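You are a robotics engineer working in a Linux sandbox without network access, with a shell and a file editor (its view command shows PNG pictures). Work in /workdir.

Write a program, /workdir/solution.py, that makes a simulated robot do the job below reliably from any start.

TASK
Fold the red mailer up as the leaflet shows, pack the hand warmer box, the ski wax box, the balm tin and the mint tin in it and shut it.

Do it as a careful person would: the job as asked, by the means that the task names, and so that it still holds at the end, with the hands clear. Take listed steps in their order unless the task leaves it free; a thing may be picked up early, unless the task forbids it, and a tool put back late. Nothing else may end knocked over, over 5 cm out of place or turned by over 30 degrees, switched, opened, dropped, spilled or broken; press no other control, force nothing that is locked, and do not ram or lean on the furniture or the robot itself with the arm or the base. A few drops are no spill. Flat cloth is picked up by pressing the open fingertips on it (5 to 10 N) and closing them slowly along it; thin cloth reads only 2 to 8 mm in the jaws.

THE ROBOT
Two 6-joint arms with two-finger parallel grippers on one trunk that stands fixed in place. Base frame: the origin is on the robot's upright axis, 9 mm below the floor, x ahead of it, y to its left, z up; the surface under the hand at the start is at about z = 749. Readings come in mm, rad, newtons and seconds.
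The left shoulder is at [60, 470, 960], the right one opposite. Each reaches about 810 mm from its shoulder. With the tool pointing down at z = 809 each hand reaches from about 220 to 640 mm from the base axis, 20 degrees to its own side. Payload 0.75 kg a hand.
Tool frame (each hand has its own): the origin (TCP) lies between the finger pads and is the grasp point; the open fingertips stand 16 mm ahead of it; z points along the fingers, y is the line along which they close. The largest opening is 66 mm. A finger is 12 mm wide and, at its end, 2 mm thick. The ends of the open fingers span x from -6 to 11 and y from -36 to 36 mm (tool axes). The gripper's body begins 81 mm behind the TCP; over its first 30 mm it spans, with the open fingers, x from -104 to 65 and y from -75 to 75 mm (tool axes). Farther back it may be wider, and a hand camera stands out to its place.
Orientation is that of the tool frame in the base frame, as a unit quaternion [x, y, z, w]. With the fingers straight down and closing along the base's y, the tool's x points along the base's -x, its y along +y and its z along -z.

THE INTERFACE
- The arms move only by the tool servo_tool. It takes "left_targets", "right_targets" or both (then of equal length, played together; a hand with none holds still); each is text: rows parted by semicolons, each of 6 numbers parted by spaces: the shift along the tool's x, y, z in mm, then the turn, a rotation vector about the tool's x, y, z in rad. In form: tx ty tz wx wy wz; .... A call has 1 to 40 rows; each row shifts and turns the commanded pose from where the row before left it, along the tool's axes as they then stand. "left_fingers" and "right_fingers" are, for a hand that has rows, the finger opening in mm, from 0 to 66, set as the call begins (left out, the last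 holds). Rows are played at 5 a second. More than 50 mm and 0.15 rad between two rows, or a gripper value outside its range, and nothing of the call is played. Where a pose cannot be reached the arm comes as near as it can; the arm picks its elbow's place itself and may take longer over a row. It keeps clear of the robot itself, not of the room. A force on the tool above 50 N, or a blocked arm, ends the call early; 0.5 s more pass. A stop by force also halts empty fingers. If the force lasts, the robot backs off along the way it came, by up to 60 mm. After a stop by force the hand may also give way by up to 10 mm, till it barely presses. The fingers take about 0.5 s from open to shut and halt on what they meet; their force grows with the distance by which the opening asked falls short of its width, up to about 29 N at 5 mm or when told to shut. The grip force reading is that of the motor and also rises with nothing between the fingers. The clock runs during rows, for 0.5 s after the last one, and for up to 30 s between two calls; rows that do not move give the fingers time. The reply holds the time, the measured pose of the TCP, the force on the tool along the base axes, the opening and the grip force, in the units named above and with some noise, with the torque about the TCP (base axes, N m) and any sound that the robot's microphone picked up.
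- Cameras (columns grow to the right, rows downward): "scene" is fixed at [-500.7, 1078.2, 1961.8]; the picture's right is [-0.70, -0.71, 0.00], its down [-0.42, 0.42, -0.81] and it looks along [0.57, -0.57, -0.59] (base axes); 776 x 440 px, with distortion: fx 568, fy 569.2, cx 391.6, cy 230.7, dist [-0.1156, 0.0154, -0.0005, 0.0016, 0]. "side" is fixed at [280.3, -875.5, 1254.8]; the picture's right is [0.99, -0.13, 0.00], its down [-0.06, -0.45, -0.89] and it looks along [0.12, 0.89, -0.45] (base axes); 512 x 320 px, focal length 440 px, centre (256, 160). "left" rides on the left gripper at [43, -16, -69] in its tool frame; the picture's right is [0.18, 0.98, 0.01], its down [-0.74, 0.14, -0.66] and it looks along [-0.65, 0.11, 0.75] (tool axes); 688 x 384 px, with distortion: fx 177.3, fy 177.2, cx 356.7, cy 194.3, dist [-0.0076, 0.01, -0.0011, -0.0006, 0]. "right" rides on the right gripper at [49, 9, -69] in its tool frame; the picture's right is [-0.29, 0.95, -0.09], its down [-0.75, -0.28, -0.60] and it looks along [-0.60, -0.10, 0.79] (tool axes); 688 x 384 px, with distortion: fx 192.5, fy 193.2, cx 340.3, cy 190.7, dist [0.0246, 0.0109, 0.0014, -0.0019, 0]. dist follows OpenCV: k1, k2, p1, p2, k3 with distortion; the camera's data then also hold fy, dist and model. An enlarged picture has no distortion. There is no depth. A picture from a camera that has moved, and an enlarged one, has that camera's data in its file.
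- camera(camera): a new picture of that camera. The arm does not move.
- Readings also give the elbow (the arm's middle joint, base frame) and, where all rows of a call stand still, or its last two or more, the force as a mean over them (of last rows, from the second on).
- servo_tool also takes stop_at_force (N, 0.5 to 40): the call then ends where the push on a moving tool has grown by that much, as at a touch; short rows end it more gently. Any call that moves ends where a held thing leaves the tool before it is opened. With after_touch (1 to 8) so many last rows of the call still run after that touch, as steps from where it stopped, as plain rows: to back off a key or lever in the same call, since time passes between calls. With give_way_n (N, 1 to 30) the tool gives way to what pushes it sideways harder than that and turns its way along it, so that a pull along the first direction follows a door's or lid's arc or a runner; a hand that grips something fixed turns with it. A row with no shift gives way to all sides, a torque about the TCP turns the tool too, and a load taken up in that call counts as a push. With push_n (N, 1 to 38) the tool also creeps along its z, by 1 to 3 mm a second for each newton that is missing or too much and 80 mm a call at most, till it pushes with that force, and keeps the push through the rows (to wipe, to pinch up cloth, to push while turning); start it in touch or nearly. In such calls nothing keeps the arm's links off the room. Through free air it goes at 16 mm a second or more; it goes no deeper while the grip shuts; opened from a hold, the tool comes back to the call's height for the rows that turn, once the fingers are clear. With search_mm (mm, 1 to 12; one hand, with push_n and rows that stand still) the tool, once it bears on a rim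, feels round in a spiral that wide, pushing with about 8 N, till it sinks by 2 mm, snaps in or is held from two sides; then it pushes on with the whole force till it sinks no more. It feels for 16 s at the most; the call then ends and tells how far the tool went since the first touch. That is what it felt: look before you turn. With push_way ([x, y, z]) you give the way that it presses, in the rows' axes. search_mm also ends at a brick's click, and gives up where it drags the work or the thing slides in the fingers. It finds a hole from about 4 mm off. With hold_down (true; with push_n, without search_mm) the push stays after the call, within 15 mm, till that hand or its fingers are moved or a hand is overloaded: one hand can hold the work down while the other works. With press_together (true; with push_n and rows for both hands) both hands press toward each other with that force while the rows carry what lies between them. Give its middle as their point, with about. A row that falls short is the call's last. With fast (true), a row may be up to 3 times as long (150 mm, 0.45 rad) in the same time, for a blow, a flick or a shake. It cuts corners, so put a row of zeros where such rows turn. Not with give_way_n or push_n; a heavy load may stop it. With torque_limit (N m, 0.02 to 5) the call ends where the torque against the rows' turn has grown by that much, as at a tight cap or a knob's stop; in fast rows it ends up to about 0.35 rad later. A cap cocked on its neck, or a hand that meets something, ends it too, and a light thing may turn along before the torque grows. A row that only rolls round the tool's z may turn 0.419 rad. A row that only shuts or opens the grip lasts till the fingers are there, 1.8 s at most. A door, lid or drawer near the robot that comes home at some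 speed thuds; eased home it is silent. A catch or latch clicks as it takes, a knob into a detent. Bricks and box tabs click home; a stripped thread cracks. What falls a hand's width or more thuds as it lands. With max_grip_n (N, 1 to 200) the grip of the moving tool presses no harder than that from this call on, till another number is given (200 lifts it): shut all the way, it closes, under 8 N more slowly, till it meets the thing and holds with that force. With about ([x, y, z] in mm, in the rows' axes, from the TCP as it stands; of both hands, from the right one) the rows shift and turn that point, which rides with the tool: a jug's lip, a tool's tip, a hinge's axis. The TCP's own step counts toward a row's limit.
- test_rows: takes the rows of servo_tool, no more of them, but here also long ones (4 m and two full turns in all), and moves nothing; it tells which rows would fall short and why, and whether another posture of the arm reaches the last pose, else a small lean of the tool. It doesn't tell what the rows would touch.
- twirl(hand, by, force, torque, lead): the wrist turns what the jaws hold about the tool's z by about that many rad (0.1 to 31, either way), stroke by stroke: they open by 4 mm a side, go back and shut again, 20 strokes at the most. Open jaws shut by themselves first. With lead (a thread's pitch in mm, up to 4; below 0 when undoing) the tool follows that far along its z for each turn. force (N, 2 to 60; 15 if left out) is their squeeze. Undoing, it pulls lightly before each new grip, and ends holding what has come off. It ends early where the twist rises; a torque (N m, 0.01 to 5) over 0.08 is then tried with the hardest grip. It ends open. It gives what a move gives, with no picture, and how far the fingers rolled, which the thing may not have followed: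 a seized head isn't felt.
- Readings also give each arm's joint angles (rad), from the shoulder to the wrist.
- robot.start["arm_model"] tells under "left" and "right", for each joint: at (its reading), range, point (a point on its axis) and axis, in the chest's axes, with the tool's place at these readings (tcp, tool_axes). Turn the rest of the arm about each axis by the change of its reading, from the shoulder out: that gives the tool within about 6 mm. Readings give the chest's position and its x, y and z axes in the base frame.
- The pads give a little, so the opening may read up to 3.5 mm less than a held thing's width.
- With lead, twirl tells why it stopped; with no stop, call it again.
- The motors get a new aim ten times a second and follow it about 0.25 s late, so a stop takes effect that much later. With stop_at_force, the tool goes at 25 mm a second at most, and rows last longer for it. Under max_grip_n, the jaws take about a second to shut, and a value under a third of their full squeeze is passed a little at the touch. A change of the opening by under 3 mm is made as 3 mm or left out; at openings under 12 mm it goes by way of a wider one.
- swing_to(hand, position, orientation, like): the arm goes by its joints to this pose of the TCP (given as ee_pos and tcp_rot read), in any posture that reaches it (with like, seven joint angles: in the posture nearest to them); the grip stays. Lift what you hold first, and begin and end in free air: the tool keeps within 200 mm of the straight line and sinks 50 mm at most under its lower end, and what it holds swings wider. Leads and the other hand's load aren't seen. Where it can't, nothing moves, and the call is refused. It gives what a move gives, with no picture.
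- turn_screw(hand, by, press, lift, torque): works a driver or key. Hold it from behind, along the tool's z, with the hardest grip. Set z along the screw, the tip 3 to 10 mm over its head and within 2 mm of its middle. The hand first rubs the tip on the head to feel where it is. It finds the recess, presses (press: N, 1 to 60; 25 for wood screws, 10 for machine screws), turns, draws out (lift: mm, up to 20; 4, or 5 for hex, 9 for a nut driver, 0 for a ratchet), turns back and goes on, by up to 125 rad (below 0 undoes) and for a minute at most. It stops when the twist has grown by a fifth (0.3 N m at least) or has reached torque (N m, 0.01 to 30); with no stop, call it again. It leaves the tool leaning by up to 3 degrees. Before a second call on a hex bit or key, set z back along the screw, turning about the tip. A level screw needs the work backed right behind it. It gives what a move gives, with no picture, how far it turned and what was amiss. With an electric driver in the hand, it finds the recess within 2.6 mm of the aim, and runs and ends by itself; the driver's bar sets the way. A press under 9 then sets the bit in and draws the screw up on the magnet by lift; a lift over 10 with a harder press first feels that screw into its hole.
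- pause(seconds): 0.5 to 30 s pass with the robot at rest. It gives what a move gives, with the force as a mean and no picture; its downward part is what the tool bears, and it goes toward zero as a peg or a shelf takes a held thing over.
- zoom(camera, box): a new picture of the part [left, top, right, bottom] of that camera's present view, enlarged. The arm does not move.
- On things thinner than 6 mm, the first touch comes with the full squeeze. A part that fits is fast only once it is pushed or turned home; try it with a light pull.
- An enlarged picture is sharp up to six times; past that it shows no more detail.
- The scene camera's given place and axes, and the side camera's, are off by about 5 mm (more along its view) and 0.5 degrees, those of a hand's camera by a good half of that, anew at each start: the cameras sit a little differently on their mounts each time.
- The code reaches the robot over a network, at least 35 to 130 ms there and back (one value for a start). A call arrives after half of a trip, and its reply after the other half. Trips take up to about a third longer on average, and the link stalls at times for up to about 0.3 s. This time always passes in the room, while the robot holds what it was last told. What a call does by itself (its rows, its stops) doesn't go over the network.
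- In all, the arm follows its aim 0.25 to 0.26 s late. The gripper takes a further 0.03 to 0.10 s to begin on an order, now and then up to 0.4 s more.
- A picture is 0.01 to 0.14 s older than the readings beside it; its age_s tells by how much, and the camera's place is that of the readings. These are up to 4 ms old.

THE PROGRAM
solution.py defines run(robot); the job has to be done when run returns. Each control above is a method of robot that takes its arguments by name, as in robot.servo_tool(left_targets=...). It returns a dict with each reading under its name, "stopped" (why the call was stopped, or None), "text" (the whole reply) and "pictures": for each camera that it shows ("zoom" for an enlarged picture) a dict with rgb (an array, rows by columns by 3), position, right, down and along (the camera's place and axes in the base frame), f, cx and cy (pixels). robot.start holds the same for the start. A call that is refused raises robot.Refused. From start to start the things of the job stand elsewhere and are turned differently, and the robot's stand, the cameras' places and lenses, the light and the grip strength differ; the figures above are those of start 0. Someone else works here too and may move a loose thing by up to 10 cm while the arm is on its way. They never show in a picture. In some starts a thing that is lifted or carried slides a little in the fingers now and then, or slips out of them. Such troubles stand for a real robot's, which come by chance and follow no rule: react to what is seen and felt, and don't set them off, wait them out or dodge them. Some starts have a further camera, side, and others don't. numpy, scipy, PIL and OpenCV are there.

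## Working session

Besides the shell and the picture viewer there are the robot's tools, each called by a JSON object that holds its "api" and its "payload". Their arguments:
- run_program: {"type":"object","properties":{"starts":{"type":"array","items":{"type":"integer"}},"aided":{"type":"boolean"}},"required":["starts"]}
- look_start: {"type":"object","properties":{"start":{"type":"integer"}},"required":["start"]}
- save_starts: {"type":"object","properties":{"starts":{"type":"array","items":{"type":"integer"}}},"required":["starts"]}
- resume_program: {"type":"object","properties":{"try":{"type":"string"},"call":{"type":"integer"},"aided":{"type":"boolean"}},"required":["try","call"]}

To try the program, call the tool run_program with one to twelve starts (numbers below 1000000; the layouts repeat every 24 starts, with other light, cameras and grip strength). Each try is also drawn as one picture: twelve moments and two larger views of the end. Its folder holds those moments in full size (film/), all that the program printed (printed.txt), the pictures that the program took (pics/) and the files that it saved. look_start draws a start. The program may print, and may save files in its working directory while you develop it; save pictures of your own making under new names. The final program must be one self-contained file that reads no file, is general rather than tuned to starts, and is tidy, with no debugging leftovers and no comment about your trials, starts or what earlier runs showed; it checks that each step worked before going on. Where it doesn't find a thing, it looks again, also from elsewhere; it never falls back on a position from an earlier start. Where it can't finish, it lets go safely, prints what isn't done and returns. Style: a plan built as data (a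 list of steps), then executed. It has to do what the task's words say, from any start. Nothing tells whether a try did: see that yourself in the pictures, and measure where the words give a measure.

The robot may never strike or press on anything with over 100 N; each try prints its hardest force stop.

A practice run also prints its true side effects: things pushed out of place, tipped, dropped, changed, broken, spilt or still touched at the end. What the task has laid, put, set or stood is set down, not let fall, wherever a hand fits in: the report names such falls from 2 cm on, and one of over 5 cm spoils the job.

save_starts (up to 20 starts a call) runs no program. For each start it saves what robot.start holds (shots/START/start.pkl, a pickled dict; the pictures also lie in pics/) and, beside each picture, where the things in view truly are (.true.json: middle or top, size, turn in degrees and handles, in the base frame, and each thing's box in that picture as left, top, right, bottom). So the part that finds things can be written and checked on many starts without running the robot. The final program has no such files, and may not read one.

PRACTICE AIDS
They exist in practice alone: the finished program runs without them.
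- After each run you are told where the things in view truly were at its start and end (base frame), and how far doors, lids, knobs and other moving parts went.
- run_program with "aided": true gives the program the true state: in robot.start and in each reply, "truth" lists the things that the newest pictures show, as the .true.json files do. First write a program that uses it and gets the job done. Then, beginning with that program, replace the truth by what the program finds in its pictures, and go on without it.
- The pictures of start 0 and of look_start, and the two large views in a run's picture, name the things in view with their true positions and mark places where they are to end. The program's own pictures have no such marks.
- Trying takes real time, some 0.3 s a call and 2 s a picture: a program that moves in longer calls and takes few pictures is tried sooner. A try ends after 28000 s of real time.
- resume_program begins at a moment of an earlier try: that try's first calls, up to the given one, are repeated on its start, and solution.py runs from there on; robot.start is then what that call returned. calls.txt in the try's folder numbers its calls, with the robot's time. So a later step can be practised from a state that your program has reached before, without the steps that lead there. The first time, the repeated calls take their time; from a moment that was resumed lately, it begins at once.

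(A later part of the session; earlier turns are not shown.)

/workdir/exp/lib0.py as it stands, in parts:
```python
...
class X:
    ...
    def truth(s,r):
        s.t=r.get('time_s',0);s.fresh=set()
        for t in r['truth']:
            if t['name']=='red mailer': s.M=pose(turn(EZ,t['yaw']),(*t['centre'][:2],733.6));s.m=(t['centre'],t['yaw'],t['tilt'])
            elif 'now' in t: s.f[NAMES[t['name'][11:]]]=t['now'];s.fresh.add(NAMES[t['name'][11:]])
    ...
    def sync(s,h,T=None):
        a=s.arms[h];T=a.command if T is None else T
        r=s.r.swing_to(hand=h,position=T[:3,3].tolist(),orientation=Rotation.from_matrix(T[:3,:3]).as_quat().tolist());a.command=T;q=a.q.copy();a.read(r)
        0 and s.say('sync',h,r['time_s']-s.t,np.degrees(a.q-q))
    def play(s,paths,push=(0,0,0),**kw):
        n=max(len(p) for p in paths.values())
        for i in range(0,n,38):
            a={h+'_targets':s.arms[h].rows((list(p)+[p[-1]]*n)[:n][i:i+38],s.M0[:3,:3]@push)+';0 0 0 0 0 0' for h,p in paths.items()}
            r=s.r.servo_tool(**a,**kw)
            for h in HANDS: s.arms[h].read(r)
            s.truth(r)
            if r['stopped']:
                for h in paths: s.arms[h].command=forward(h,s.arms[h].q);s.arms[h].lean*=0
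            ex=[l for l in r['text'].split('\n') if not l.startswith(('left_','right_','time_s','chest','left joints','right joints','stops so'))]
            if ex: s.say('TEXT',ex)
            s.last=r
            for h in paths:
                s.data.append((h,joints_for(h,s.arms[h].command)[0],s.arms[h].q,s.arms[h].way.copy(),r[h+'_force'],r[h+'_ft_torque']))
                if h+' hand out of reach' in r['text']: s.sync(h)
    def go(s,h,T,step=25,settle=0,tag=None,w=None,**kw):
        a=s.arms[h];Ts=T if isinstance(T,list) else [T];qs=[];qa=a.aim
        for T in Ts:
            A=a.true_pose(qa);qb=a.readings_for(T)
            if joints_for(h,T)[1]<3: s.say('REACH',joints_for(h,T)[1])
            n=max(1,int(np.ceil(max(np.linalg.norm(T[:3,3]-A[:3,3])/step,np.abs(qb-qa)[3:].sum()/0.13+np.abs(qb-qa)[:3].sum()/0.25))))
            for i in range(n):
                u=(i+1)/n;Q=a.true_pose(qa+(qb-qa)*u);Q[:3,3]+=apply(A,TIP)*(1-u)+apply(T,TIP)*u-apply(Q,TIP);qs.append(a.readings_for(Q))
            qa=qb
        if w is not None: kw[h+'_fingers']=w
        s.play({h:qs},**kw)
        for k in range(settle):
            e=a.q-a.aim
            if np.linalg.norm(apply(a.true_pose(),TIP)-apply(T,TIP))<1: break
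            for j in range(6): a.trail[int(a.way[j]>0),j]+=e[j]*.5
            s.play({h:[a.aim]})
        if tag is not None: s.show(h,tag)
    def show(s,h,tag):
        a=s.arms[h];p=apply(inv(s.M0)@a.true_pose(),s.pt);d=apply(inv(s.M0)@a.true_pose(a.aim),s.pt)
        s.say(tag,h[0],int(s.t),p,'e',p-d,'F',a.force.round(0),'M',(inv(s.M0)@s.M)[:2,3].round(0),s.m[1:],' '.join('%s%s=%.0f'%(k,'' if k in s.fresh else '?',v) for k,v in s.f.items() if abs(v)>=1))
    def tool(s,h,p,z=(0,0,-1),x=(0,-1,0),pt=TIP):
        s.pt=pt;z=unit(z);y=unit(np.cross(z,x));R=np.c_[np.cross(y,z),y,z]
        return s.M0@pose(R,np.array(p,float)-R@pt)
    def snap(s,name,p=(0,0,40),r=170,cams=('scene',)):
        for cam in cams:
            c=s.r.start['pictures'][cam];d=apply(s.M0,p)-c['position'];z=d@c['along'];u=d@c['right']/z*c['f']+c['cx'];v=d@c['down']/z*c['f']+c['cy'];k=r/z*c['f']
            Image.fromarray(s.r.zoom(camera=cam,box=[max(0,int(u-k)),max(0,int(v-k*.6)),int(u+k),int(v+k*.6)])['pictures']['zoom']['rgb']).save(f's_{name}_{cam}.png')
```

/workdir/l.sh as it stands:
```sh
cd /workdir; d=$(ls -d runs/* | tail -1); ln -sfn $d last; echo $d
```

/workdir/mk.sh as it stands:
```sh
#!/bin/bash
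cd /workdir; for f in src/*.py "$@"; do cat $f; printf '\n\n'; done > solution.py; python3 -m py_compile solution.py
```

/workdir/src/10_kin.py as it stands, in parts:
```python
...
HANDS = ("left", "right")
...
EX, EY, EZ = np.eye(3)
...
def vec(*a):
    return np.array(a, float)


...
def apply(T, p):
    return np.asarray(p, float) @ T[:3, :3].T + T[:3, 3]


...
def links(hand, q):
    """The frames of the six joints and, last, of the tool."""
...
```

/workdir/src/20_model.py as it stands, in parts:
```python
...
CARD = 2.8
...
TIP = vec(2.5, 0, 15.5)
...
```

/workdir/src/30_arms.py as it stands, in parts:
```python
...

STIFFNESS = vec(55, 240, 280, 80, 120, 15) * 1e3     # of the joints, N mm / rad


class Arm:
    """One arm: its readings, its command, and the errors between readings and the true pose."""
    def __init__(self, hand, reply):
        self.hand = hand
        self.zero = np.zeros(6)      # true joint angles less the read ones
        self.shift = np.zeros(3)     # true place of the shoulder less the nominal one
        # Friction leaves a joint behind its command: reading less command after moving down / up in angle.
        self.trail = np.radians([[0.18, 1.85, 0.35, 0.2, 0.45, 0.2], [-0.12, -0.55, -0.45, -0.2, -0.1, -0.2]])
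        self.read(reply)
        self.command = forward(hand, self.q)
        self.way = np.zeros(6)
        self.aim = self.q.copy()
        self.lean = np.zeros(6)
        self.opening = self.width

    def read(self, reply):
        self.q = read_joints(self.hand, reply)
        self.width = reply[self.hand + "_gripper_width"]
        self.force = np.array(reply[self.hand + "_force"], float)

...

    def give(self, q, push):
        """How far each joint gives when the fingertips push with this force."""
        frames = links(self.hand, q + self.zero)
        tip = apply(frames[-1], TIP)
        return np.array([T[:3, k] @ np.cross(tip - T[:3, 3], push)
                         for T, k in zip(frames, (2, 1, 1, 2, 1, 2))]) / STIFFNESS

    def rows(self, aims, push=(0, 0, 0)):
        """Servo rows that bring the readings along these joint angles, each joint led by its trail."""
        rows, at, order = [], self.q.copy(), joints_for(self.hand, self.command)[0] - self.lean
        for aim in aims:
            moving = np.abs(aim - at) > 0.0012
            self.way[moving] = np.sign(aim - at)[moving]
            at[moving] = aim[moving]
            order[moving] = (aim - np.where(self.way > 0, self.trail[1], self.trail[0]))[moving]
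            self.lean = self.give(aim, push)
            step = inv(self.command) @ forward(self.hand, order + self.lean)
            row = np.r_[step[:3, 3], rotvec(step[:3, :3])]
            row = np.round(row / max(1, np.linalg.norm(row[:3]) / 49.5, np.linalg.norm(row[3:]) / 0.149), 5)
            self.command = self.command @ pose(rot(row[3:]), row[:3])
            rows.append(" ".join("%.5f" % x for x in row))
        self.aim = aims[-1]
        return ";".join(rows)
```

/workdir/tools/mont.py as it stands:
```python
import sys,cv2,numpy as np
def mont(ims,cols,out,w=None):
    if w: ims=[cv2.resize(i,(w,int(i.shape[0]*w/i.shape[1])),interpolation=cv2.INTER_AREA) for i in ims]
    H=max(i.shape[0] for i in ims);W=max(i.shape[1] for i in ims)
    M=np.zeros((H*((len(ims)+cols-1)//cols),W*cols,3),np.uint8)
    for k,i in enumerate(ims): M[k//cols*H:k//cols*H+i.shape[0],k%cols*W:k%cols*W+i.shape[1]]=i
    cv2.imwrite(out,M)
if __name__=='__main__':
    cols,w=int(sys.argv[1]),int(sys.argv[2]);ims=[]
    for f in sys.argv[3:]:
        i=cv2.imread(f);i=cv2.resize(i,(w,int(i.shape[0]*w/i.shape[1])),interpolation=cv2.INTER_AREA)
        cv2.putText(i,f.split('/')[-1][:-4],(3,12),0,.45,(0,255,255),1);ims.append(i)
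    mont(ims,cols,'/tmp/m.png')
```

```bash
cd /workdir && python3 - <<'E'
s=open('src/30_arms.py').read()
s=s.replace('''        # Friction leaves a joint behind its command: reading less command after moving down / up in angle.
        self.trail = np.radians([[0.18, 1.85, 0.35, 0.2, 0.45, 0.2], [-0.12, -0.55, -0.45, -0.2, -0.1, -0.2]])
''','''        self.bias = np.zeros((2, 6))  # what this arm adds to the usual trail, moving down / up in angle
''')
s=s.replace('''    def give(self''','''    def trail(self, q):
        """Reading less command: weight pulls each joint down, and friction leaves it behind."""
        frames = links(self.hand, q)
        load = np.zeros(6)
        for k, middle, mass in MASSES:
            p = apply(frames[k], middle)
            load[:k + 1] += [T[:3, a] @ np.cross(p - T[:3, 3], -EZ * mass * 9.81e-3)
                             for T, a in zip(frames[:k + 1], (2, 1, 1, 2, 1, 2))]
        sag = vec(0, 0.3, 0, 0, 0, 0) + vec(0, 0.145, 0.12, 0.7, 0.4, 0) * load
        lag = vec(0.13, 0.62 + 0.075 * abs(load[1]), 0.35, 0.17, 0.2, 0.17)
        return np.radians(sag - self.way * lag) + np.where(self.way > 0, self.bias[1], self.bias[0])

    def give(self''')
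s=s.replace('(aim - np.where(self.way > 0, self.trail[1], self.trail[0]))[moving]','(aim - self.trail(aim))[moving]')
s=s.replace('N mm / rad\n','N mm / rad\nMASSES = ((1, (10, 0, 200), 0.8), (2, (0, 0, 105), 0.32), (3, (0, 0, 51), 0.41), (4, (0, 0, 46), 0.115),\n          (5, (-10, 0, 115), 0.6))\n')
open('src/30_arms.py','w').write(s)
s=open('exp/lib0.py').read()
s=s.replace("a.trail[int(a.way[j]>0),j]+=e[j]*.5","a.bias[int(a.way[j]>0),j]+=e[j]*.3")
s=s.replace("'F',a.force.round(0),","'F',a.force.round(0),'w',a.width,s.last[h+'_grasp_force'],")
open('exp/lib0.py','w').write(s)
E
cat > exp/e6.py <<'E'
def run(robot):
    s=X(robot);s.M0=s.M.copy();L,R=HANDS
    s.sync(L);s.sync(R)
    s.go(L,s.tool(L,(-260,0,150)),w=0)
    s.go(R,s.tool(R,(170,-50,150),x=(1,0,0)),w=66)
    def crank(name,hinge,d,Lp,side,grip,top=42):
        s.M0=s.M.copy();d=vec(*d,0);hinge=vec(*hinge,0);x=np.cross(EZ,d)*side
        sg=np.sign(np.cross(-EZ,x)@d)
        def T(a,h,w):
            t=math.radians(a);return s.tool(R,hinge+d*4+EZ*(CARD+h+2*max(0,math.sin(t))),-d*math.sin(t)-EZ*math.cos(t),x,pt=TIP+(0,sg*w/2,0))
        w=min(66,Lp+10)
        s.go(R,T(-2.2,90,w),w=w)
        s.go(R,T(-2.2,10,w),settle=2)
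        s.go(R,T(-2.2,0,w),step=3,tag=name+' dn')
        s.go(R,T(-2.2,0,w),push=(0,0,-8),tag='press')
        s.go(R,[T(-2.2,0,w)]*5,push=(0,0,-8),w=0,max_grip_n=grip,tag='shut')
        w=s.arms[R].width;s.M0=s.M.copy()
        for a in (3,8,15,25,top):
            s.go(R,T(a,0,w),push=(0,0,-8),tag='a%d'%a)
        s.snap(name,hinge,r=100,cams=('side',))
        s.go(R,[T(top,0,w)]*3,push=(0,0,-8),w=66,tag='open')
        s.go(R,T(top,10,w),tag='up')
        s.go(R,T(10,90,w),tag='up')
    crank('ear',(90,75),(-1,0),46.5,1,4)
    crank('front',(50,-51.5),(0,1),57.2,-1,4)
    crank('inner',(158.1,28),(-1,0),55.1,1,4)
    crank('wing',(82,168),(-1,0),48.7,1,4,25)
E
./mk.sh exp/lib0.py exp/e6.py
```

```text
(no output)
```

{"api": "run_program", "payload": {"starts": [14], "aided": true}}

```text
start 14: the program ran to its end; ended at 134 s after 68 calls; force stops 0; side effects: none; picture: runs/015_start14/film.png
truly, at the start (base frame, mm): red mailer middle [357.0, 6.0, 735.0], turned -93.0 degrees; hand warmer box middle [453.0, -316.0, 741.0], turned -24.0 degrees; red mailer inside top [361.0, 6.0, 736.0], turned -93.0 degrees; ski wax box middle [340.0, -300.0, 742.0], turned 87.0 degrees; balm tin middle [326.0, 293.0, 742.0], turned -116.0 degrees; mint tin middle [445.0, 304.0, 742.0], turned -64.0 degrees; red mailer left wall top middle [364.0, 161.0, 735.0], turned to -0.0 degrees (shut 90.0, open 0.0); red mailer left outer wall middle [363.0, 128.0, 735.0], turned to -0.0 degrees (shut 90.0, open 0.0); red mailer left inner wall middle [366.0, 192.0, 735.0], turned to -0.0 degrees (shut 90.0, open 0.0); red mailer left back ear middle [441.0, 115.0, 735.0], turned to 0.0 degrees (shut 90.0, open 0.0); red mailer left front ear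 middle [283.0, 122.0, 735.0], turned to -0.0 degrees (shut 90.0, open 0.0); red mailer left lid wing middle [521.0, 102.0, 735.0], turned to 0.0 degrees (shut 90.0, open 0.0); red mailer back wall middle [438.0, 2.0, 735.0], turned to -0.0 degrees (shut 90.0, open 0.0); red mailer front wall middle [277.0, 10.0, 735.0], turned to 0.0 degrees (shut 90.0, open 0.0); red mailer lid middle [516.0, -1.0, 735.0], turned to -0.0 degrees (shut 90.0, open 0.0); red mailer right front ear middle [273.0, -103.0, 735.0], turned to -0.0 degrees (shut 90.0, open 0.0)
truly, at the end (base frame, mm): red mailer middle [330.0, -28.0, 735.0], turned -96.0 degrees; hand warmer box middle [453.0, -316.0, 741.0], turned -24.0 degrees; red mailer inside top [334.0, -28.0, 736.0], turned -96.0 degrees; ski wax box middle [340.0, -303.0, 742.0], turned 88.0 degrees; balm tin middle [326.0, 293.0, 742.0], turned -116.0 degrees; mint tin middle [445.0, 304.0, 742.0], turned -64.0 degrees; red mailer right lid wing middle [478.0, -146.0, 735.0], turned to 0.2 degrees (shut 90.0, open 0.0); red mailer right back ear middle [397.0, -147.0, 737.0], turned to 6.4 degrees (shut 90.0, open 0.0); red mailer lid middle [488.0, -44.0, 735.0], turned to 0.0 degrees (shut 90.0, open 0.0); red mailer tuck flap middle [563.0, -51.0, 735.0], turned to 0.0 degrees (shut 90.0, open 0.0); red mailer back wall middle [410.0, -36.0, 735.0], turned to -0.0 degrees (shut 90.0, open 0.0); red mailer left inner wall middle [348.0, 158.0, 735.0], turned to 0.0 degrees (shut 90.0, open 0.0); red mailer left wall top middle [345.0, 126.0, 735.0], turned to 0.0 degrees (shut 90.0, open 0.0); red mailer right outer wall middle [317.0, -150.0, 735.0], turned to 0.0 degrees (shut 90.0, open 0.0); red mailer right wall top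 middle [314.0, -182.0, 735.0], turned to 0.3 degrees (shut 90.0, open 0.0); red mailer right inner wall middle [311.0, -213.0, 735.0], turned to 0.1 degrees (shut 90.0, open 0.0)
truly, parts that move: red mailer left wall top turns from 90 (shut) to 0 (open) degrees: -0 at the start, -0 to -0 on the way, 0 at the end; red mailer left outer wall turns from 90 (shut) to 0 (open) degrees: -0 at the start, -0 to 0.1 on the way, 0 at the end; red mailer left inner wall turns from 90 (shut) to 0 (open) degrees: -0 at the start, -0 to -0 on the way, 0 at the end; red mailer left back ear turns from 90 (shut) to 0 (open) degrees: 0 at the start, 0 to 0.1 on the way, 0.1 at the end; red mailer left front ear turns from 90 (shut) to 0 (open) degrees: -0 at the start, -0 to -0 on the way, 0 at the end; red mailer left lid wing turns from 90 (shut) to 0 (open) degrees: 0 at the start, 0 to 0 on the way, 0 at the end; red mailer back wall turns from 90 (shut) to 0 (open) degrees: -0 at the start, -0 to -0 on the way, -0 at the end; red mailer front wall turns from 90 (shut) to 0 (open) degrees: 0 at the start, 0 to 0.2 on the way, 0.2 at the end
```

```bash
cd /workdir && ./l.sh && cut -c1-220 last/log.txt; ls last
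```

```text
runs/015_start14
ear dn r 18 [85.4 75.1  2.7] e [-0.6  0.1 -0.1] F [2. 3. 6.] w 55.9 0.1 M [0. 0.] (-93.0, 0) 
press r 19 [85.7 76.1  2.9] e [-0.3  1.1  0.1] F [ 1.  1. 13.] w 55.9 0.1 M [-0.  1.] (-93.0, 0) 
shut r 21 [85.3 75.2  3.2] e [-0.7  0.2  0.4] F [ 3.  2. 17.] w 48.8 3.5 M [2. 0.] (-93.0, 0) 
a3 r 23 [87.  75.2  2.7] e [ 1.   0.2 -0.2] F [-7. -9. 13.] w 48.5 3.2 M [-1. -0.] (-93.0, 0) back ear+=6
a8 r 24 [86.9 75.7  3.3] e [0.9 0.7 0.2] F [-7. -8. 12.] w 48.5 2.8 M [-1. -0.] (-93.0, 0) back ear+=11
a15 r 26 [86.4 75.9  4. ] e [0.4 0.9 0.7] F [-7. -7. 12.] w 48.3 2.5 M [-1. -0.] (-93.0, 0) back ear+=18
a25 r 28 [86.  75.5  4. ] e [0.  0.5 0.3] F [-6. -8. 11.] w 47.8 1.8 M [-1. -0.] (-93.0, 0) back ear+=28
REACH -29.57322196121993
a42 r 31 [114.2  54.4  -3.9] e [  2.7  -3.5 -10.2] F [-4. -4.  2.] w 15.9 0.1 M [ 29. -16.] (-94.0, 0) back ear+=8
REACH -29.57322196121993
REACH -29.57322196121993
REACH -29.57322196121993
open r 34 [115.1  59.8   9.2] e [3.7 2.  2.9] F [ -8. -11.  15.] w 64.4 0.0 M [ 10. -12.] (-93.0, 0) 
REACH -28.92866832377524
up r 35 [114.1  59.2  17.9] e [3.2 1.1 2.1] F [ 8. 11. -3.] w 66.0 0.1 M [  9. -12.] (-93.0, 0) back ear+=6
up r 39 [95.8 74.9 94.2] e [ 9.8 -0.1  1. ] F [ 9.  8. -2.] w 66.0 0.0 M [  9. -12.] (-93.0, 0) back ear+=6
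front dn r 48 [ 53.3 -49.5   3.9] e [ 3.3 -2.   1.1] F [ -7. -14.  15.] w 66.0 0.0 M [0. 0.] (-93.0, 0) back ear+=6
press r 50 [ 53.3 -49.5   3.9] e [ 3.3 -2.   1.1] F [ -5. -12.  21.] w 66.0 0.1 M [0. 0.] (-93.0, 0) back ear+=6
shut r 56 [ 53.2 -50.7   3.8] e [ 3.2 -3.2  1. ] F [ -6. -15.  25.] w 63.7 2.3 M [ 0. -1.] (-93.0, 0) back ear+=6
a3 r 58 [ 49.6 -44.5   3.8] e [-0.4  3.   0.9] F [-2. -5. 16.] w 50.6 0.0 M [-3. -0.] (-94.0, 0) back ear+=6
a8 r 59 [ 50.4 -43.4   2.4] e [ 0.4  4.1 -0.7] F [-1. -5. 13.] w 30.8 0.1 M [-2. -8.] (-94.0, 0) back ear+=6
a15 r 61 [ 54.8 -49.6  -5. ] e [ 4.8 -2.1 -8.4] F [-3. -3.  5.] w 0.0 18.1 M [  2. -28.] (-95.0, 0) back ear+=6
a25 r 63 [ 56.4 -51.9  -8.5] e [  6.4  -4.4 -12.1] F [-4. -6.  2.] w 0.0 18.7 M [  4. -29.] (-95.0, 0) back ear+=6
a42 r 65 [ 57.8 -50.8  -8.6] e [  7.8  -3.3 -12.7] F [-8. -7.  3.] w 0.0 19.0 M [  4. -29.] (-95.0, 0) back ear+=6
open r 67 [ 52.6 -53.5   4.4] e [ 2.6 -6.   0.3] F [-7. -5. 19.] w 63.7 0.1 M [ -3. -18.] (-95.0, 0) back ear+=6
up r 68 [ 54.  -53.6   5.5] e [ 4.  -6.1 -8.6] F [7. 9. 3.] w 65.3 0.1 M [ -1. -18.] (-95.0, 0) back ear+=6
up r 71 [ 58.2 -45.9 104.8] e [ 8.2  1.6 11.6] F [ 5.  8. -2.] w 66.0 0.0 M [  1. -18.] (-94.0, 0) back ear+=6
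inner dn r 81 [154.4  27.5   4.8] e [ 0.3 -0.5  2. ] F [-12. -14.  32.] w 66.0 0.2 M [0. 0.] (-94.0, 0) back ear+=6
press r 82 [154.6  27.2   4.1] e [ 0.5 -0.8  1.3] F [-12. -14.  37.] w 66.0 0.3 M [0. 0.] (-94.0, 0) back ear+=6
shut r 89 [155.1  27.    4. ] e [ 1.  -1.   1.2] F [-12. -14.  40.] w 64.9 6.3 M [0. 0.] (-94.0, 0) back ear+=6
a3 r 90 [146.4  30.9   3.2] e [-7.7  2.9  0.2] F [-5. -2. 20.] w 48.1 1.2 M [-1.  4.] (-94.0, 0) back ear+=6
a8 r 92 [147.6  31.4   1.6] e [-6.5  3.4 -1.5] F [-3. -1. 15.] w 29.9 1.5 M [9. 6.] (-95.0, 0) back ear+=6
a15 r 93 [153.4  30.   -4.1] e [-0.7  2.  -7.4] F [-4. -3. 19.] w 0.0 7.9 M [30.  5.] (-95.0, 0) back ear+=6
a25 r 95 [158.5  29.   -8.3] e [  4.4   1.  -12. ] F [-5. -6.  2.] w 0.0 17.1 M [33.  3.] (-95.0, 0) back ear+=6
a42 r 97 [158.3  27.9  -5.2] e [ 4.2 -0.1 -9.3] F [-5. -7.  3.] w 0.0 16.6 M [33.  3.] (-95.0, 0) back ear+=6
open r 99 [160.7  31.6   4.1] e [ 6.6  3.6 -0.1] F [-3. -1. 20.] w 63.7 0.0 M [24.  9.] (-95.0, 0) back ear+=6
up r 100 [159.1  27.4   4.4] e [ 5.  -0.6 -9.7] F [3. 2. 2.] w 65.5 0.0 M [22.  5.] (-95.0, 0) back ear+=6
up r 103 [164.7  36.6  96.4] e [10.6  8.6  3.3] F [ 6.  5. -1.] w 66.0 0.0 M [22.  5.] (-95.0, 0) back ear+=6
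wing dn r 112 [ 78.5 165.2   2.7] e [ 0.5 -2.8 -0.1] F [-10.  -8.  13.] w 58.7 3.3 M [0. 0.] (-95.0, 0) back ear+=6
press r 113 [ 78.7 165.5   2.8] e [ 0.7 -2.5 -0. ] F [-15. -11.  21.] w 58.2 1.9 M [0. 0.] (-95.0, 0) back ear+=6
shut r 119 [ 78.3 164.5   2.4] e [ 0.3 -3.5 -0.4] F [-9. -6. 18.] w 55.2 2.8 M [1. 0.] (-95.0, 0) back ear+=6
a3 r 121 [ 77.  165.9   2.8] e [-1.  -2.1 -0.1] F [-5. -4. 13.] w 51.3 4.0 M [-1.  1.] (-95.0, 0) back ear+=6 wing+=4
a8 r 122 [ 77.5 166.1   2.6] e [-0.5 -1.9 -0.5] F [-6. -4. 12.] w 51.1 3.8 M [-1.  1.] (-95.0, 0) back ear+=6 wing+=9
a15 r 124 [ 79.3 164.9   1.5] e [ 1.3 -3.1 -1.8] F [0. 2. 9.] w 40.7 0.1 M [2. 2.] (-97.0, 0) back ear+=6
REACH 1.6043755142774216
a25 r 127 [ 87.7 156.9  -8.2] e [  9.2 -10.7 -11.9] F [-8. -9.  2.] w 0.0 21.7 M [17. -2.] (-99.0, 0) back ear+=6
REACH 1.6043755142774216
a25 r 128 [ 95.9 165.3  -8.2] e [ 17.5  -2.2 -11.9] F [2. 2. 2.] w 0.0 21.4 M [17. 12.] (-102.0, 0) back ear+=6
REACH 1.6043755142774216
REACH 1.6043755142774216
REACH 1.6043755142774216
open r 129 [ 90.8 166.9   5.7] e [12.3 -0.7  2.1] F [ 1. -3. 15.] w 64.4 0.2 M [1. 4.] (-96.0, 0) back ear+=6
REACH 1.7858252414506524
up r 130 [ 90.2 163.1   6.1] e [11.9 -4.6 -7.6] F [12. 10.  3.] w 65.1 0.0 M [-0.  1.] (-96.0, 0) back ear+=6
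up r 133 [ 95.2 176.  107.9] e [17.2  8.  14.8] F [ 8.  6. -1.] w 65.5 0.0 M [1. 1.] (-96.0, 0) back ear+=6
calls.txt
film
film.png
log.txt
pics
printed.txt
s_ear_side.png
s_front_side.png
s_inner_side.png
s_wing_side.png
solution.py
```

```bash
cd /workdir && sed -n 10,24p last/calls.txt; python3 tools/mont.py 2 600 last/s_*png
```

```text
10 19.4 s servo_tool
11 21.8 s servo_tool
12 23.2 s servo_tool
13 24.6 s servo_tool
14 26.2 s servo_tool
15 28.3 s servo_tool
16 31.4 s servo_tool
17 31.5 s zoom
18 34.0 s servo_tool
19 35.2 s servo_tool
20 39.1 s servo_tool
21 43.7 s servo_tool
22 45.3 s servo_tool
23 46.3 s servo_tool
24 47.3 s servo_tool
```

View /tmp/m.png

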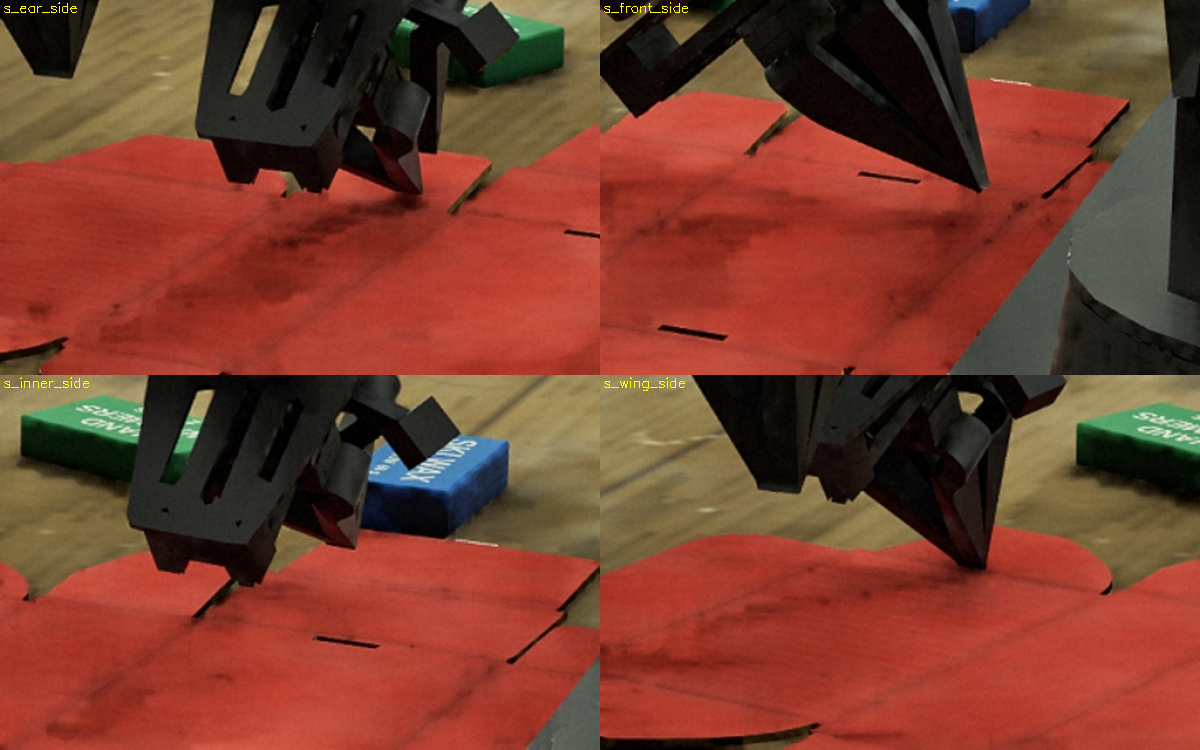

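```bash
cd /workdir && sed -i "s|            s.last=r|            s.last=r;print(r['stopped'],r['text'],file=open('text.txt','a'))|" exp/lib0.py && cat > exp/e6.py <<'E'
def run(robot):
    s=X(robot);s.M0=s.M.copy();L,R=HANDS
    s.sync(L);s.sync(R)
    s.go(L,s.tool(L,(-260,0,150)),w=0)
    s.go(R,s.tool(R,(170,-50,150),x=(1,0,0)),w=66)
    def crank(name,hinge,d,Lp,side,grip,top=42):
        s.M0=s.M.copy();d=vec(*d,0);hinge=vec(*hinge,0);x=np.cross(EZ,d)*side
        sg=np.sign(np.cross(-EZ,x)@d)
        def T(a,h,w):
            t=math.radians(a);return s.tool(R,hinge+d*3+EZ*(CARD+h+2*max(0,math.sin(t))),-d*math.sin(t)-EZ*math.cos(t),x,pt=TIP+(0,sg*w/2,0))
        w=min(66,Lp+10)
        s.go(R,T(-2.2,90,w),w=w,tag='above')
        s.go(R,T(-2.2,10,w),tag='near')
        s.go(R,T(-2.2,0,w),step=3,tag=name+' dn')
        s.go(R,T(-2.2,0,w),push=(0,0,-8),tag='press')
        s.go(R,[T(-2.2,0,w)]*5,push=(0,0,-8),w=0,max_grip_n=grip,tag='shut')
        w=s.arms[R].width;s.M0=s.M.copy()
        for a in (5,15,25,top):
            s.go(R,T(a,0,w),push=(0,0,-8),tag='a%d'%a)
        s.snap(name,hinge,r=100,cams=('side',))
        s.go(R,[T(top,0,w)]*3,push=(0,0,-8),w=66,tag='open')
        s.go(R,T(top,10,w),tag='up')
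        s.go(R,T(10,90,w),tag='up')
        s.sync(R);s.show(R,'synced')
    crank('front',(70,-51.5),(0,1),57.2,-1,4)
    s.truth(robot.pause(seconds=10));s.show(R,'10s')
    crank('inner',(158.1,-28),(-1,0),55.1,1,4,35)
    s.truth(robot.pause(seconds=10));s.show(R,'10s')
E
./mk.sh exp/lib0.py exp/e6.py
```

```text
(no output)
```

{"api": "run_program", "payload": {"starts": [14], "aided": true}}

```text
start 14: the program ran to its end; ended at 78 s after 34 calls; force stops 0; side effects: none; picture: runs/016_start14/film.png
truly, at the start (base frame, mm): red mailer middle [357.0, 6.0, 735.0], turned -93.0 degrees; hand warmer box middle [453.0, -316.0, 741.0], turned -24.0 degrees; red mailer inside top [361.0, 6.0, 736.0], turned -93.0 degrees; ski wax box middle [340.0, -300.0, 742.0], turned 87.0 degrees; balm tin middle [326.0, 293.0, 742.0], turned -116.0 degrees; mint tin middle [445.0, 304.0, 742.0], turned -64.0 degrees; red mailer left wall top middle [364.0, 161.0, 735.0], turned to -0.0 degrees (shut 90.0, open 0.0); red mailer left outer wall middle [363.0, 128.0, 735.0], turned to -0.0 degrees (shut 90.0, open 0.0); red mailer left inner wall middle [366.0, 192.0, 735.0], turned to -0.0 degrees (shut 90.0, open 0.0); red mailer left back ear middle [441.0, 115.0, 735.0], turned to 0.0 degrees (shut 90.0, open 0.0); red mailer left front ear middle [283.0, 122.0, 735.0], turned to -0.0 degrees (shut 90.0, open 0.0); red mailer left lid wing middle [521.0, 102.0, 735.0], turned to 0.0 degrees (shut 90.0, open 0.0); red mailer back wall middle [438.0, 2.0, 735.0], turned to -0.0 degrees (shut 90.0, open 0.0); red mailer front wall middle [277.0, 10.0, 735.0], turned to 0.0 degrees (shut 90.0, open 0.0); red mailer lid middle [516.0,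 -1.0, 735.0], turned to -0.0 degrees (shut 90.0, open 0.0); red mailer right front ear middle [273.0, -103.0, 735.0], turned to -0.0 degrees (shut 90.0, open 0.0)
truly, at the end (base frame, mm): red mailer middle [360.0, 12.0, 735.0], turned -94.0 degrees; hand warmer box middle [453.0, -316.0, 741.0], turned -24.0 degrees; red mailer inside top [364.0, 12.0, 736.0], turned -94.0 degrees; ski wax box middle [340.0, -300.0, 742.0], turned 87.0 degrees; balm tin middle [326.0, 293.0, 742.0], turned -116.0 degrees; mint tin middle [445.0, 304.0, 742.0], turned -64.0 degrees; red mailer right inner wall middle [349.0, -173.0, 740.0], turned to 10.8 degrees (shut 90.0, open 0.0); red mailer right wall top middle [350.0, -142.0, 735.0], turned to 0.0 degrees (shut 90.0, open 0.0); red mailer right outer wall middle [352.0, -110.0, 735.0], turned to -0.0 degrees (shut 90.0, open 0.0); red mailer right front ear middle [274.0, -95.0, 735.0], turned to 0.0 degrees (shut 90.0, open 0.0); red mailer right back ear middle [432.0, -105.0, 735.0], turned to 0.0 degrees (shut 90.0, open 0.0); red mailer left inner wall middle [372.0, 198.0, 735.0], turned to -0.0 degrees (shut 90.0, open 0.0); red mailer left wall top middle [370.0, 167.0, 735.0], turned to 0.0 degrees (shut 90.0, open 0.0); red mailer left outer wall middle [368.0, 135.0, 735.0], turned to 0.1 degrees (shut 90.0, open 0.0); red mailer front wall middle [280.0, 17.0, 735.0], turned to 1.2 degrees (shut 90.0, open 0.0); red mailer left front ear middle [288.0, 130.0, 735.0], turned to 0.0 degrees (shut 90.0, open 0.0)
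truly, parts that move: red mailer left wall top turns from 90 (shut) to 0 (open) degrees: -0 at the start, -0 to -0 on the way, 0 at the end; red mailer left outer wall turns from 90 (shut) to 0 (open) degrees: -0 at the start, -0 to 0.1 on the way, 0.1 at the end; red mailer left inner wall turns from 90 (shut) to 0 (open) degrees: -0 at the start, -0 to -0 on the way, -0 at the end; red mailer left back ear turns from 90 (shut) to 0 (open) degrees: 0 at the start, 0 to 0 on the way, 0 at the end; red mailer left front ear turns from 90 (shut) to 0 (open) degrees: -0 at the start, -0 to -0 on the way, 0 at the end; red mailer left lid wing turns from 90 (shut) to 0 (open) degrees: 0 at the start, 0 to 0 on the way, 0 at the end; red mailer back wall turns from 90 (shut) to 0 (open) degrees: -0 at the start, -0 to -0 on the way, -0 at the end; red mailer front wall turns from 90 (shut) to 0 (open) degrees: 0 at the start, 0 to 16.9 on the way, 1.2 at the end
```

```bash
cd /workdir && ./l.sh && cut -c1-220 last/log.txt; grep -v '^left_\|^right_\|^chest' last/text.txt | cut -c1-200 | grep -v '^None time_s: [0-9.]*$' | sort | uniq -c | sort -rn | head
```

```text
runs/016_start14
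above r 11 [ 71.  -46.4  90.2] e [ 1.   2.1 -2.6] F [-3. -7.  2.] w 66.0 0.0 M [0. 0.] (-93.0, 0) 
near r 12 [ 69.3 -48.9  11.2] e [-0.7 -0.4 -1.6] F [1. 2. 2.] w 66.0 0.0 M [0. 0.] (-93.0, 0) 
front dn r 14 [ 70.5 -49.    3.8] e [ 0.5 -0.5  1. ] F [-1. -3.  6.] w 66.0 0.0 M [-1.  1.] (-93.0, 0) 
press r 15 [ 70.3 -48.9   3.4] e [ 0.3 -0.4  0.6] F [-3. -4. 18.] w 65.8 0.0 M [-2.  2.] (-93.0, 0) 
shut r 17 [ 70.  -46.6   3.4] e [-0.   1.9  0.6] F [-3. -7. 15.] w 59.1 5.6 M [-2.  1.] (-93.0, 0) 
a5 r 18 [ 69.6 -49.7   3.8] e [-0.4 -1.2  0.8] F [-5. -6. 18.] w 58.9 5.6 M [-2.  1.] (-93.0, 0) front=8
a15 r 20 [ 69.4 -49.4   4.1] e [-0.6 -0.9  0.8] F [-6. -7. 13.] w 58.7 3.8 M [-2.  1.] (-93.0, 0) front=17
a25 r 22 [ 72.1 -48.4  -1.6] e [ 2.1  0.1 -5.3] F [-4. -7.  6.] w 30.4 0.0 M [ 0. -9.] (-94.0, 0) front=1
a42 r 24 [ 74.9 -50.4  -6.3] e [  4.9  -1.9 -10.4] F [-8. -8.  3.] w 0.0 0.1 M [  1. -12.] (-94.0, 0) front=1
open r 26 [ 69.8 -49.9   6.1] e [-0.2 -1.4  2. ] F [-2. -2.  3.] w 65.3 0.0 M [-4.  1.] (-94.0, 0) front=1
up r 27 [ 72.1 -48.4  13.1] e [ 2.1  0.1 -1.1] F [ 1.  1. -4.] w 66.0 0.0 M [-3.  1.] (-94.0, 0) front=1
up r 30 [ 69.6 -48.9  94.3] e [-0.4 -0.4  1.2] F [ 6.  8. -3.] w 66.0 0.0 M [-3.  1.] (-94.0, 0) front=1
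synced r 30 [ 69.8 -48.6  94.3] e [-0.2 -0.1  1.2] F [ 5.  8. -2.] w 66.0 0.0 M [-3.  1.] (-94.0, 0) front=1
10s r 42 [ 69.8 -48.6  94.3] e [-0.2 -0.1  1.2] F [ 5.  8. -2.] w 66.0 0.0 M [-3.  1.] (-94.0, 0) front=1
above r 46 [155.4 -27.   93.3] e [0.3 1.  0.5] F [ 5.  6. -2.] w 66.0 0.1 M [0. 0.] (-94.0, 0) front=1
near r 48 [154.5 -27.9  13.2] e [-0.6  0.1  0.4] F [0. 1. 3.] w 66.0 0.0 M [0. 0.] (-94.0, 0) front=1
inner dn r 49 [155.1 -27.9   3. ] e [0.  0.1 0.2] F [-3. -5.  4.] w 66.0 0.1 M [-1.  1.] (-94.0, 0) front=1
press r 50 [153.9 -27.2   3.2] e [-1.2  0.8  0.4] F [ 0.  0. 11.] w 65.8 0.0 M [-2.  2.] (-94.0, 0) front=1
shut r 53 [153.1 -27.6   3.3] e [-2.   0.4  0.5] F [ 2.  0. 17.] w 56.8 3.8 M [1. 1.] (-94.0, 0) front=1
a5 r 54 [156.3 -28.8   2.6] e [ 1.2 -0.8 -0.4] F [-6. -6. 14.] w 56.6 2.8 M [0. 0.] (-94.0, 0) front=1 inner+=8
a15 r 56 [155.9 -28.5   3.5] e [ 0.8 -0.5  0.2] F [-5. -6. 13.] w 56.1 2.6 M [0. 0.] (-94.0, 0) front=1 top+=4 inner+=14
a25 r 58 [155.3 -28.4   3.8] e [ 0.2 -0.4  0.2] F [-4. -7. 13.] w 55.9 1.1 M [0. 0.] (-94.0, 0) front=1 top+=7 inner+=21
a35 r 59 [154.5 -28.    4.4] e [-0.6  0.   0.4] F [-3. -6. 13.] w 55.4 2.2 M [0. 0.] (-94.0, 0) front=1 top+=7 inner+=31
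open r 62 [155.2 -27.5   6.8] e [0.1 0.5 2.9] F [-1. -2.  8.] w 64.6 0.1 M [-3.  1.] (-93.0, 0) front=1 inner+=11
up r 63 [154.6 -29.8  13.5] e [-0.5 -1.8 -0.4] F [ 4.  6. -3.] w 65.5 0.1 M [-2. -0.] (-94.0, 0) front=1 inner+=11
up r 66 [154.3 -28.   94.3] e [-0.8 -0.   1.1] F [ 4.  8. -2.] w 65.5 0.0 M [-2. -0.] (-94.0, 0) front=1 inner+=11
synced r 66 [154.3 -28.   94.3] e [-0.8 -0.   1.1] F [ 4.  7. -2.] w 65.5 0.0 M [-2. -0.] (-94.0, 0) front=1 inner+=11
10s r 77 [154.3 -28.   94.3] e [-0.8 -0.   1.1] F [ 4.  7. -2.] w 65.5 0.0 M [-2. -0.] (-94.0, 0) front=1 inner+=11
      5 right joints allow a turn about the tool's z of: [2.094, -3.84]
      4 right joints allow a turn about the tool's z of: [3.316, -2.618]
      4 right joints allow a turn about the tool's z of: [1.745, -4.189]
      3 right joints allow a turn about the tool's z of: [3.84, -2.094]
      3 right joints allow a turn about the tool's z of: [1.92, -4.014]
      2 right joints allow a turn about the tool's z of: [3.665, -2.269]
      2 right joints allow a turn about the tool's z of: [3.491, -2.443]
      1 right joints allow a turn about the tool's z of: [3.665, -2.443]
      1 right joints allow a turn about the tool's z of: [3.316, -0.873]
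      1 left joints allow a turn about the tool's z of: [3.491, -2.443]
```

```bash
cd /workdir && cat > exp/lib1.py <<'E'
def crank(s,R,name,hinge,d,Lp,side,grip,top=42,press=8):
    s.M0=s.M.copy();d=vec(*d,0);hinge=vec(*hinge,0);x=np.cross(EZ,d)*side
    sg=np.sign(np.cross(-EZ,x)@d)
    def T(a,h,w):
        t=math.radians(a);return s.tool(R,hinge+d*3+EZ*(CARD+h+2*max(0,math.sin(t))),-d*math.sin(t)-EZ*math.cos(t),x,pt=TIP+(0,sg*w/2,0))
    w=min(66,Lp+10);P=(0,0,-press)
    s.go(R,[T(-2.2,90,w),T(-2.2,10,w)],w=w)
    s.go(R,T(-2.2,0,w),step=3)
    s.go(R,T(-2.2,0,w),push=P,tag=name+' press')
    s.go(R,[T(-2.2,0,w)]*3,push=P,w=0,max_grip_n=grip,tag='shut')
    w=s.arms[R].width;s.M0=s.M.copy()
    s.go(R,[T(a,0,w) for a in np.linspace(5,top,7)],push=P,tag='top')
    s.go(R,[T(top,0,w)]*3,w=66,tag='open')
    s.go(R,[T(top,10,w),T(10,90,w)],tag='up')
E
cat > exp/e7.py <<'E'
def run(robot):
    s=X(robot);s.M0=s.M.copy();L,R=HANDS
    s.sync(L);s.sync(R)
    crank(s,R,'front',(70,-51.5),(0,1),57.2,-1,9,42,12)
    zl=(.6,0,-1)
    s.go(L,s.tool(L,(-60,10,30),zl,x=(-1,0,0)),w=50)
    s.go(L,s.tool(L,(-60,25,6),zl,x=(-1,0,0)),step=8)
    s.go(L,s.tool(L,(-60,25,6),zl,x=(-1,0,0)),push=(0,0,-14),tag='hold')
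    def test(name,hinge,d,Lp,side,angles):
        s.M0=s.M.copy();d=vec(*d,0);hinge=vec(*hinge,1.4)
        t=math.radians(15);z=d*math.sin(t)-EZ*math.cos(t)-EX*.3;x=np.cross(EZ,d)*side
        P=lambda b,r=.8: s.tool(R,hinge-d*(Lp*r*math.cos(math.radians(b)))+EZ*Lp*r*math.sin(math.radians(b)),z,x)
        s.go(R,[P(50,1.9),P(9,1.2)],w=0)
        s.go(R,P(12),step=4,tag='under')
        for a in angles:
            s.go(R,[P(b) for b in np.linspace(20,a,8)],step=8,tag='fold%d'%a)
            s.go(R,[P(b) for b in np.linspace(a,20,8)],step=8,tag='rel')
            if a in (90,130): s.truth(robot.pause(seconds=30));s.show(R,'30s');s.snap(name+str(a),hinge,r=150,cams=('side',))
        s.go(R,P(50,1.9))
    test('front',(65,-51.5),(0,1),57.2,-1,(60,90,110,130,150))
E
./mk.sh exp/lib0.py exp/lib1.py exp/e7.py
```

```text
(no output)
```

{"api": "resume_program", "payload": {"try": "016_start14", "call": 34, "aided": true}}

```text
start 14: the program crashed; ended at 112 s after 14 calls; force stops 0; side effects: post box is still touched; picture: runs/017_start14/film.png
truly, at the start (base frame, mm): red mailer middle [357.0, 6.0, 735.0], turned -93.0 degrees; hand warmer box middle [453.0, -316.0, 741.0], turned -24.0 degrees; red mailer inside top [361.0, 6.0, 736.0], turned -93.0 degrees; ski wax box middle [340.0, -300.0, 742.0], turned 87.0 degrees; balm tin middle [326.0, 293.0, 742.0], turned -116.0 degrees; mint tin middle [445.0, 304.0, 742.0], turned -64.0 degrees; red mailer left wall top middle [364.0, 161.0, 735.0], turned to -0.0 degrees (shut 90.0, open 0.0); red mailer left outer wall middle [363.0, 128.0, 735.0], turned to -0.0 degrees (shut 90.0, open 0.0); red mailer left inner wall middle [366.0, 192.0, 735.0], turned to -0.0 degrees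 (shut 90.0, open 0.0); red mailer left back ear middle [441.0, 115.0, 735.0], turned to 0.0 degrees (shut 90.0, open 0.0); red mailer left front ear middle [283.0, 122.0, 735.0], turned to -0.0 degrees (shut 90.0, open 0.0); red mailer left lid wing middle [521.0, 102.0, 735.0], turned to 0.0 degrees (shut 90.0, open 0.0); red mailer back wall middle [438.0, 2.0, 735.0], turned to -0.0 degrees (shut 90.0, open 0.0); red mailer front wall middle [277.0, 10.0, 735.0], turned to 0.0 degrees (shut 90.0, open 0.0); red mailer lid middle [516.0, -1.0, 735.0], turned to -0.0 degrees (shut 90.0, open 0.0); red mailer right front ear middle [273.0, -103.0, 735.0], turned to -0.0 degrees (shut 90.0, open 0.0)
truly, at the end (base frame, mm): red mailer middle [365.0, 13.0, 735.0], turned -93.0 degrees; hand warmer box middle [453.0, -316.0, 741.0], turned -24.0 degrees; red mailer inside top [369.0, 13.0, 736.0], turned -93.0 degrees; ski wax box middle [340.0, -300.0, 742.0], turned 87.0 degrees; balm tin middle [326.0, 293.0, 742.0], turned -116.0 degrees; mint tin middle [445.0, 304.0, 742.0], turned -64.0 degrees; red mailer left outer wall middle [370.0, 135.0, 735.0], turned to 0.0 degrees (shut 90.0, open 0.0); red mailer left back ear middle [449.0, 122.0, 735.0], turned to 0.0 degrees (shut 90.0, open 0.0); red mailer back wall middle [445.0, 9.0, 735.0], turned to -0.0 degrees (shut 90.0, open 0.0); red mailer left wall top middle [372.0, 168.0, 735.0], turned to 0.0 degrees (shut 90.0, open 0.0); red mailer right front ear middle [282.0, -96.0, 743.0], turned to 0.0 degrees (shut 90.0, open 0.0); red mailer left front ear middle [292.0, 129.0, 743.0], turned to 0.0 degrees (shut 90.0, open 0.0); red mailer front wall middle [286.0, 16.0, 743.0], turned to 17.8 degrees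 (shut 90.0, open 0.0); red mailer left inner wall middle [373.0, 199.0, 735.0], turned to -0.0 degrees (shut 90.0, open 0.0); red mailer left lid wing middle [529.0, 109.0, 735.0], turned to 0.1 degrees (shut 90.0, open 0.0); red mailer lid middle [524.0, 6.0, 735.0], turned to 0.0 degrees (shut 90.0, open 0.0)
truly, parts that move: red mailer left wall top turns from 90 (shut) to 0 (open) degrees: -0 at the start, -0 to -0 on the way, 0 at the end; red mailer left outer wall turns from 90 (shut) to 0 (open) degrees: -0 at the start, -0 to 0.1 on the way, 0 at the end; red mailer left inner wall turns from 90 (shut) to 0 (open) degrees: -0 at the start, -0 to -0 on the way, -0 at the end; red mailer left back ear turns from 90 (shut) to 0 (open) degrees: 0 at the start, 0 to 0 on the way, 0 at the end; red mailer left front ear turns from 90 (shut) to 0 (open) degrees: -0 at the start, -0 to -0 on the way, 0 at the end; red mailer left lid wing turns from 90 (shut) to 0 (open) degrees: 0 at the start, 0 to 0.1 on the way, 0.1 at the end; red mailer back wall turns from 90 (shut) to 0 (open) degrees: -0 at the start, -0 to -0 on the way, -0 at the end; red mailer front wall turns from 90 (shut) to 0 (open) degrees: 0 at the start, 0 to 45.2 on the way, 17.8 at the end
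Traceback (most recent call last):
  File "solution.py", line 358, in run
    test('front',(65,-51.5),(0,1),57.2,-1,(60,90,110,130,150))
    ~~~~^^^^^^^^^^^^^^^^^^^^^^^^^^^^^^^^^^^^^^^^^^^^^^^^^^^^^^
  File "solution.py", line 351, in test
    s.go(R,[P(50,1.9),P(9,1.2)],w=0)
    ~~~~^^^^^^^^^^^^^^^^^^^^^^^^^^^^
  File "solution.py", line 304, in go
    s.play({h:qs},**kw)
    ~~~~~~^^^^^^^^^^^^^
  File "solution.py", line 293, in play
    if h+' hand out of reach' in r['text']: s.sync(h)
                                            ~~~~~~^^^
  File "solution.py", line 277, in sync
    r=s.r.swing_to(hand=h,position=T[:3,3].tolist(),orientation=Rotation.from_matrix(T[:3,:3]).as_quat().tolist());a.command=T;q=a.q.copy();a.read(r)
Refused: it found no way there; nothing moved
```

```bash
cd /workdir && ./l.sh && cut -c1-220 last/log.txt
```

```text
runs/017_start14
front press r 86 [ 68.6 -48.6   4. ] e [-1.4 -0.1  1.2] F [-1. -2. 19.] w 65.5 0.1 M [-1. -0.] (-94.0, 0) inner+=11 front=1
shut r 87 [ 69.4 -46.9   3.3] e [-0.6  1.6  0.5] F [-1.  1. 23.] w 60.3 9.0 M [-1. -1.] (-93.0, 0) inner+=11 front=1
top r 93 [ 69.6 -50.9   2.9] e [-0.4 -2.4 -1.2] F [-8. -6. 15.] w 54.5 8.5 M [0. 0.] (-93.0, 0) inner+=11 front=45
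open r 94 [ 70.3 -48.    7.1] e [0.3 0.5 3. ] F [-1.  0. -3.] w 66.0 0.0 M [-0.  5.] (-93.0, 0) inner+=11 front=18
up r 97 [ 69.3 -48.5  91.6] e [-0.7  0.  -1.6] F [ 6.  8. -2.] w 66.0 0.0 M [-0.  5.] (-93.0, 0) inner+=11 front=18
hold l 107 [-59.8  25.6   5.9] e [ 0.2  0.6 -0.1] F [ 6. -6.  6.] w 49.5 0.1 M [-0.  6.] (-93.0, 0) inner+?=11 front=18
TEXT ["right hand out of reach, approached as far as the arm can: row 18 (row 18: the arm would meet the robot's body; short by 8.0 mm and 0.017 rad)"]
```

```bash
cd /workdir && tail -8 last/calls.txt && python3 - <<'E'
s=open('exp/e7.py').read()
s=s.replace("    crank(s,R,'front',(70,-51.5),(0,1),57.2,-1,9,42,12)\n","")
s=s.replace("t=math.radians(15)","t=math.radians(0)").replace("P(50,1.9),P(9,1.2)","P(70,1.6),P(35,1.3),P(9,1.1)").replace("s.go(R,P(50,1.9))","s.go(R,[P(20,1.2),P(70,1.6)])")
s=s.replace("tag='hold')","tag='hold')\n    s.go(L,s.tool(L,(-60,60,6),zl,x=(-1,0,0)),push=(0,0,-8),step=5);s.go(L,s.tool(L,(-60,60,6),zl,x=(-1,0,0)),push=(0,0,-18))")
open('exp/e7.py','w').write(s)
E
./mk.sh exp/lib0.py exp/lib1.py exp/e7.py
```

```text
40 87.8 s servo_tool
41 93.0 s servo_tool
42 94.5 s servo_tool
43 97.9 s servo_tool
44 104.7 s servo_tool
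45 106.3 s servo_tool
46 107.3 s servo_tool
47 111.7 s servo_tool
```

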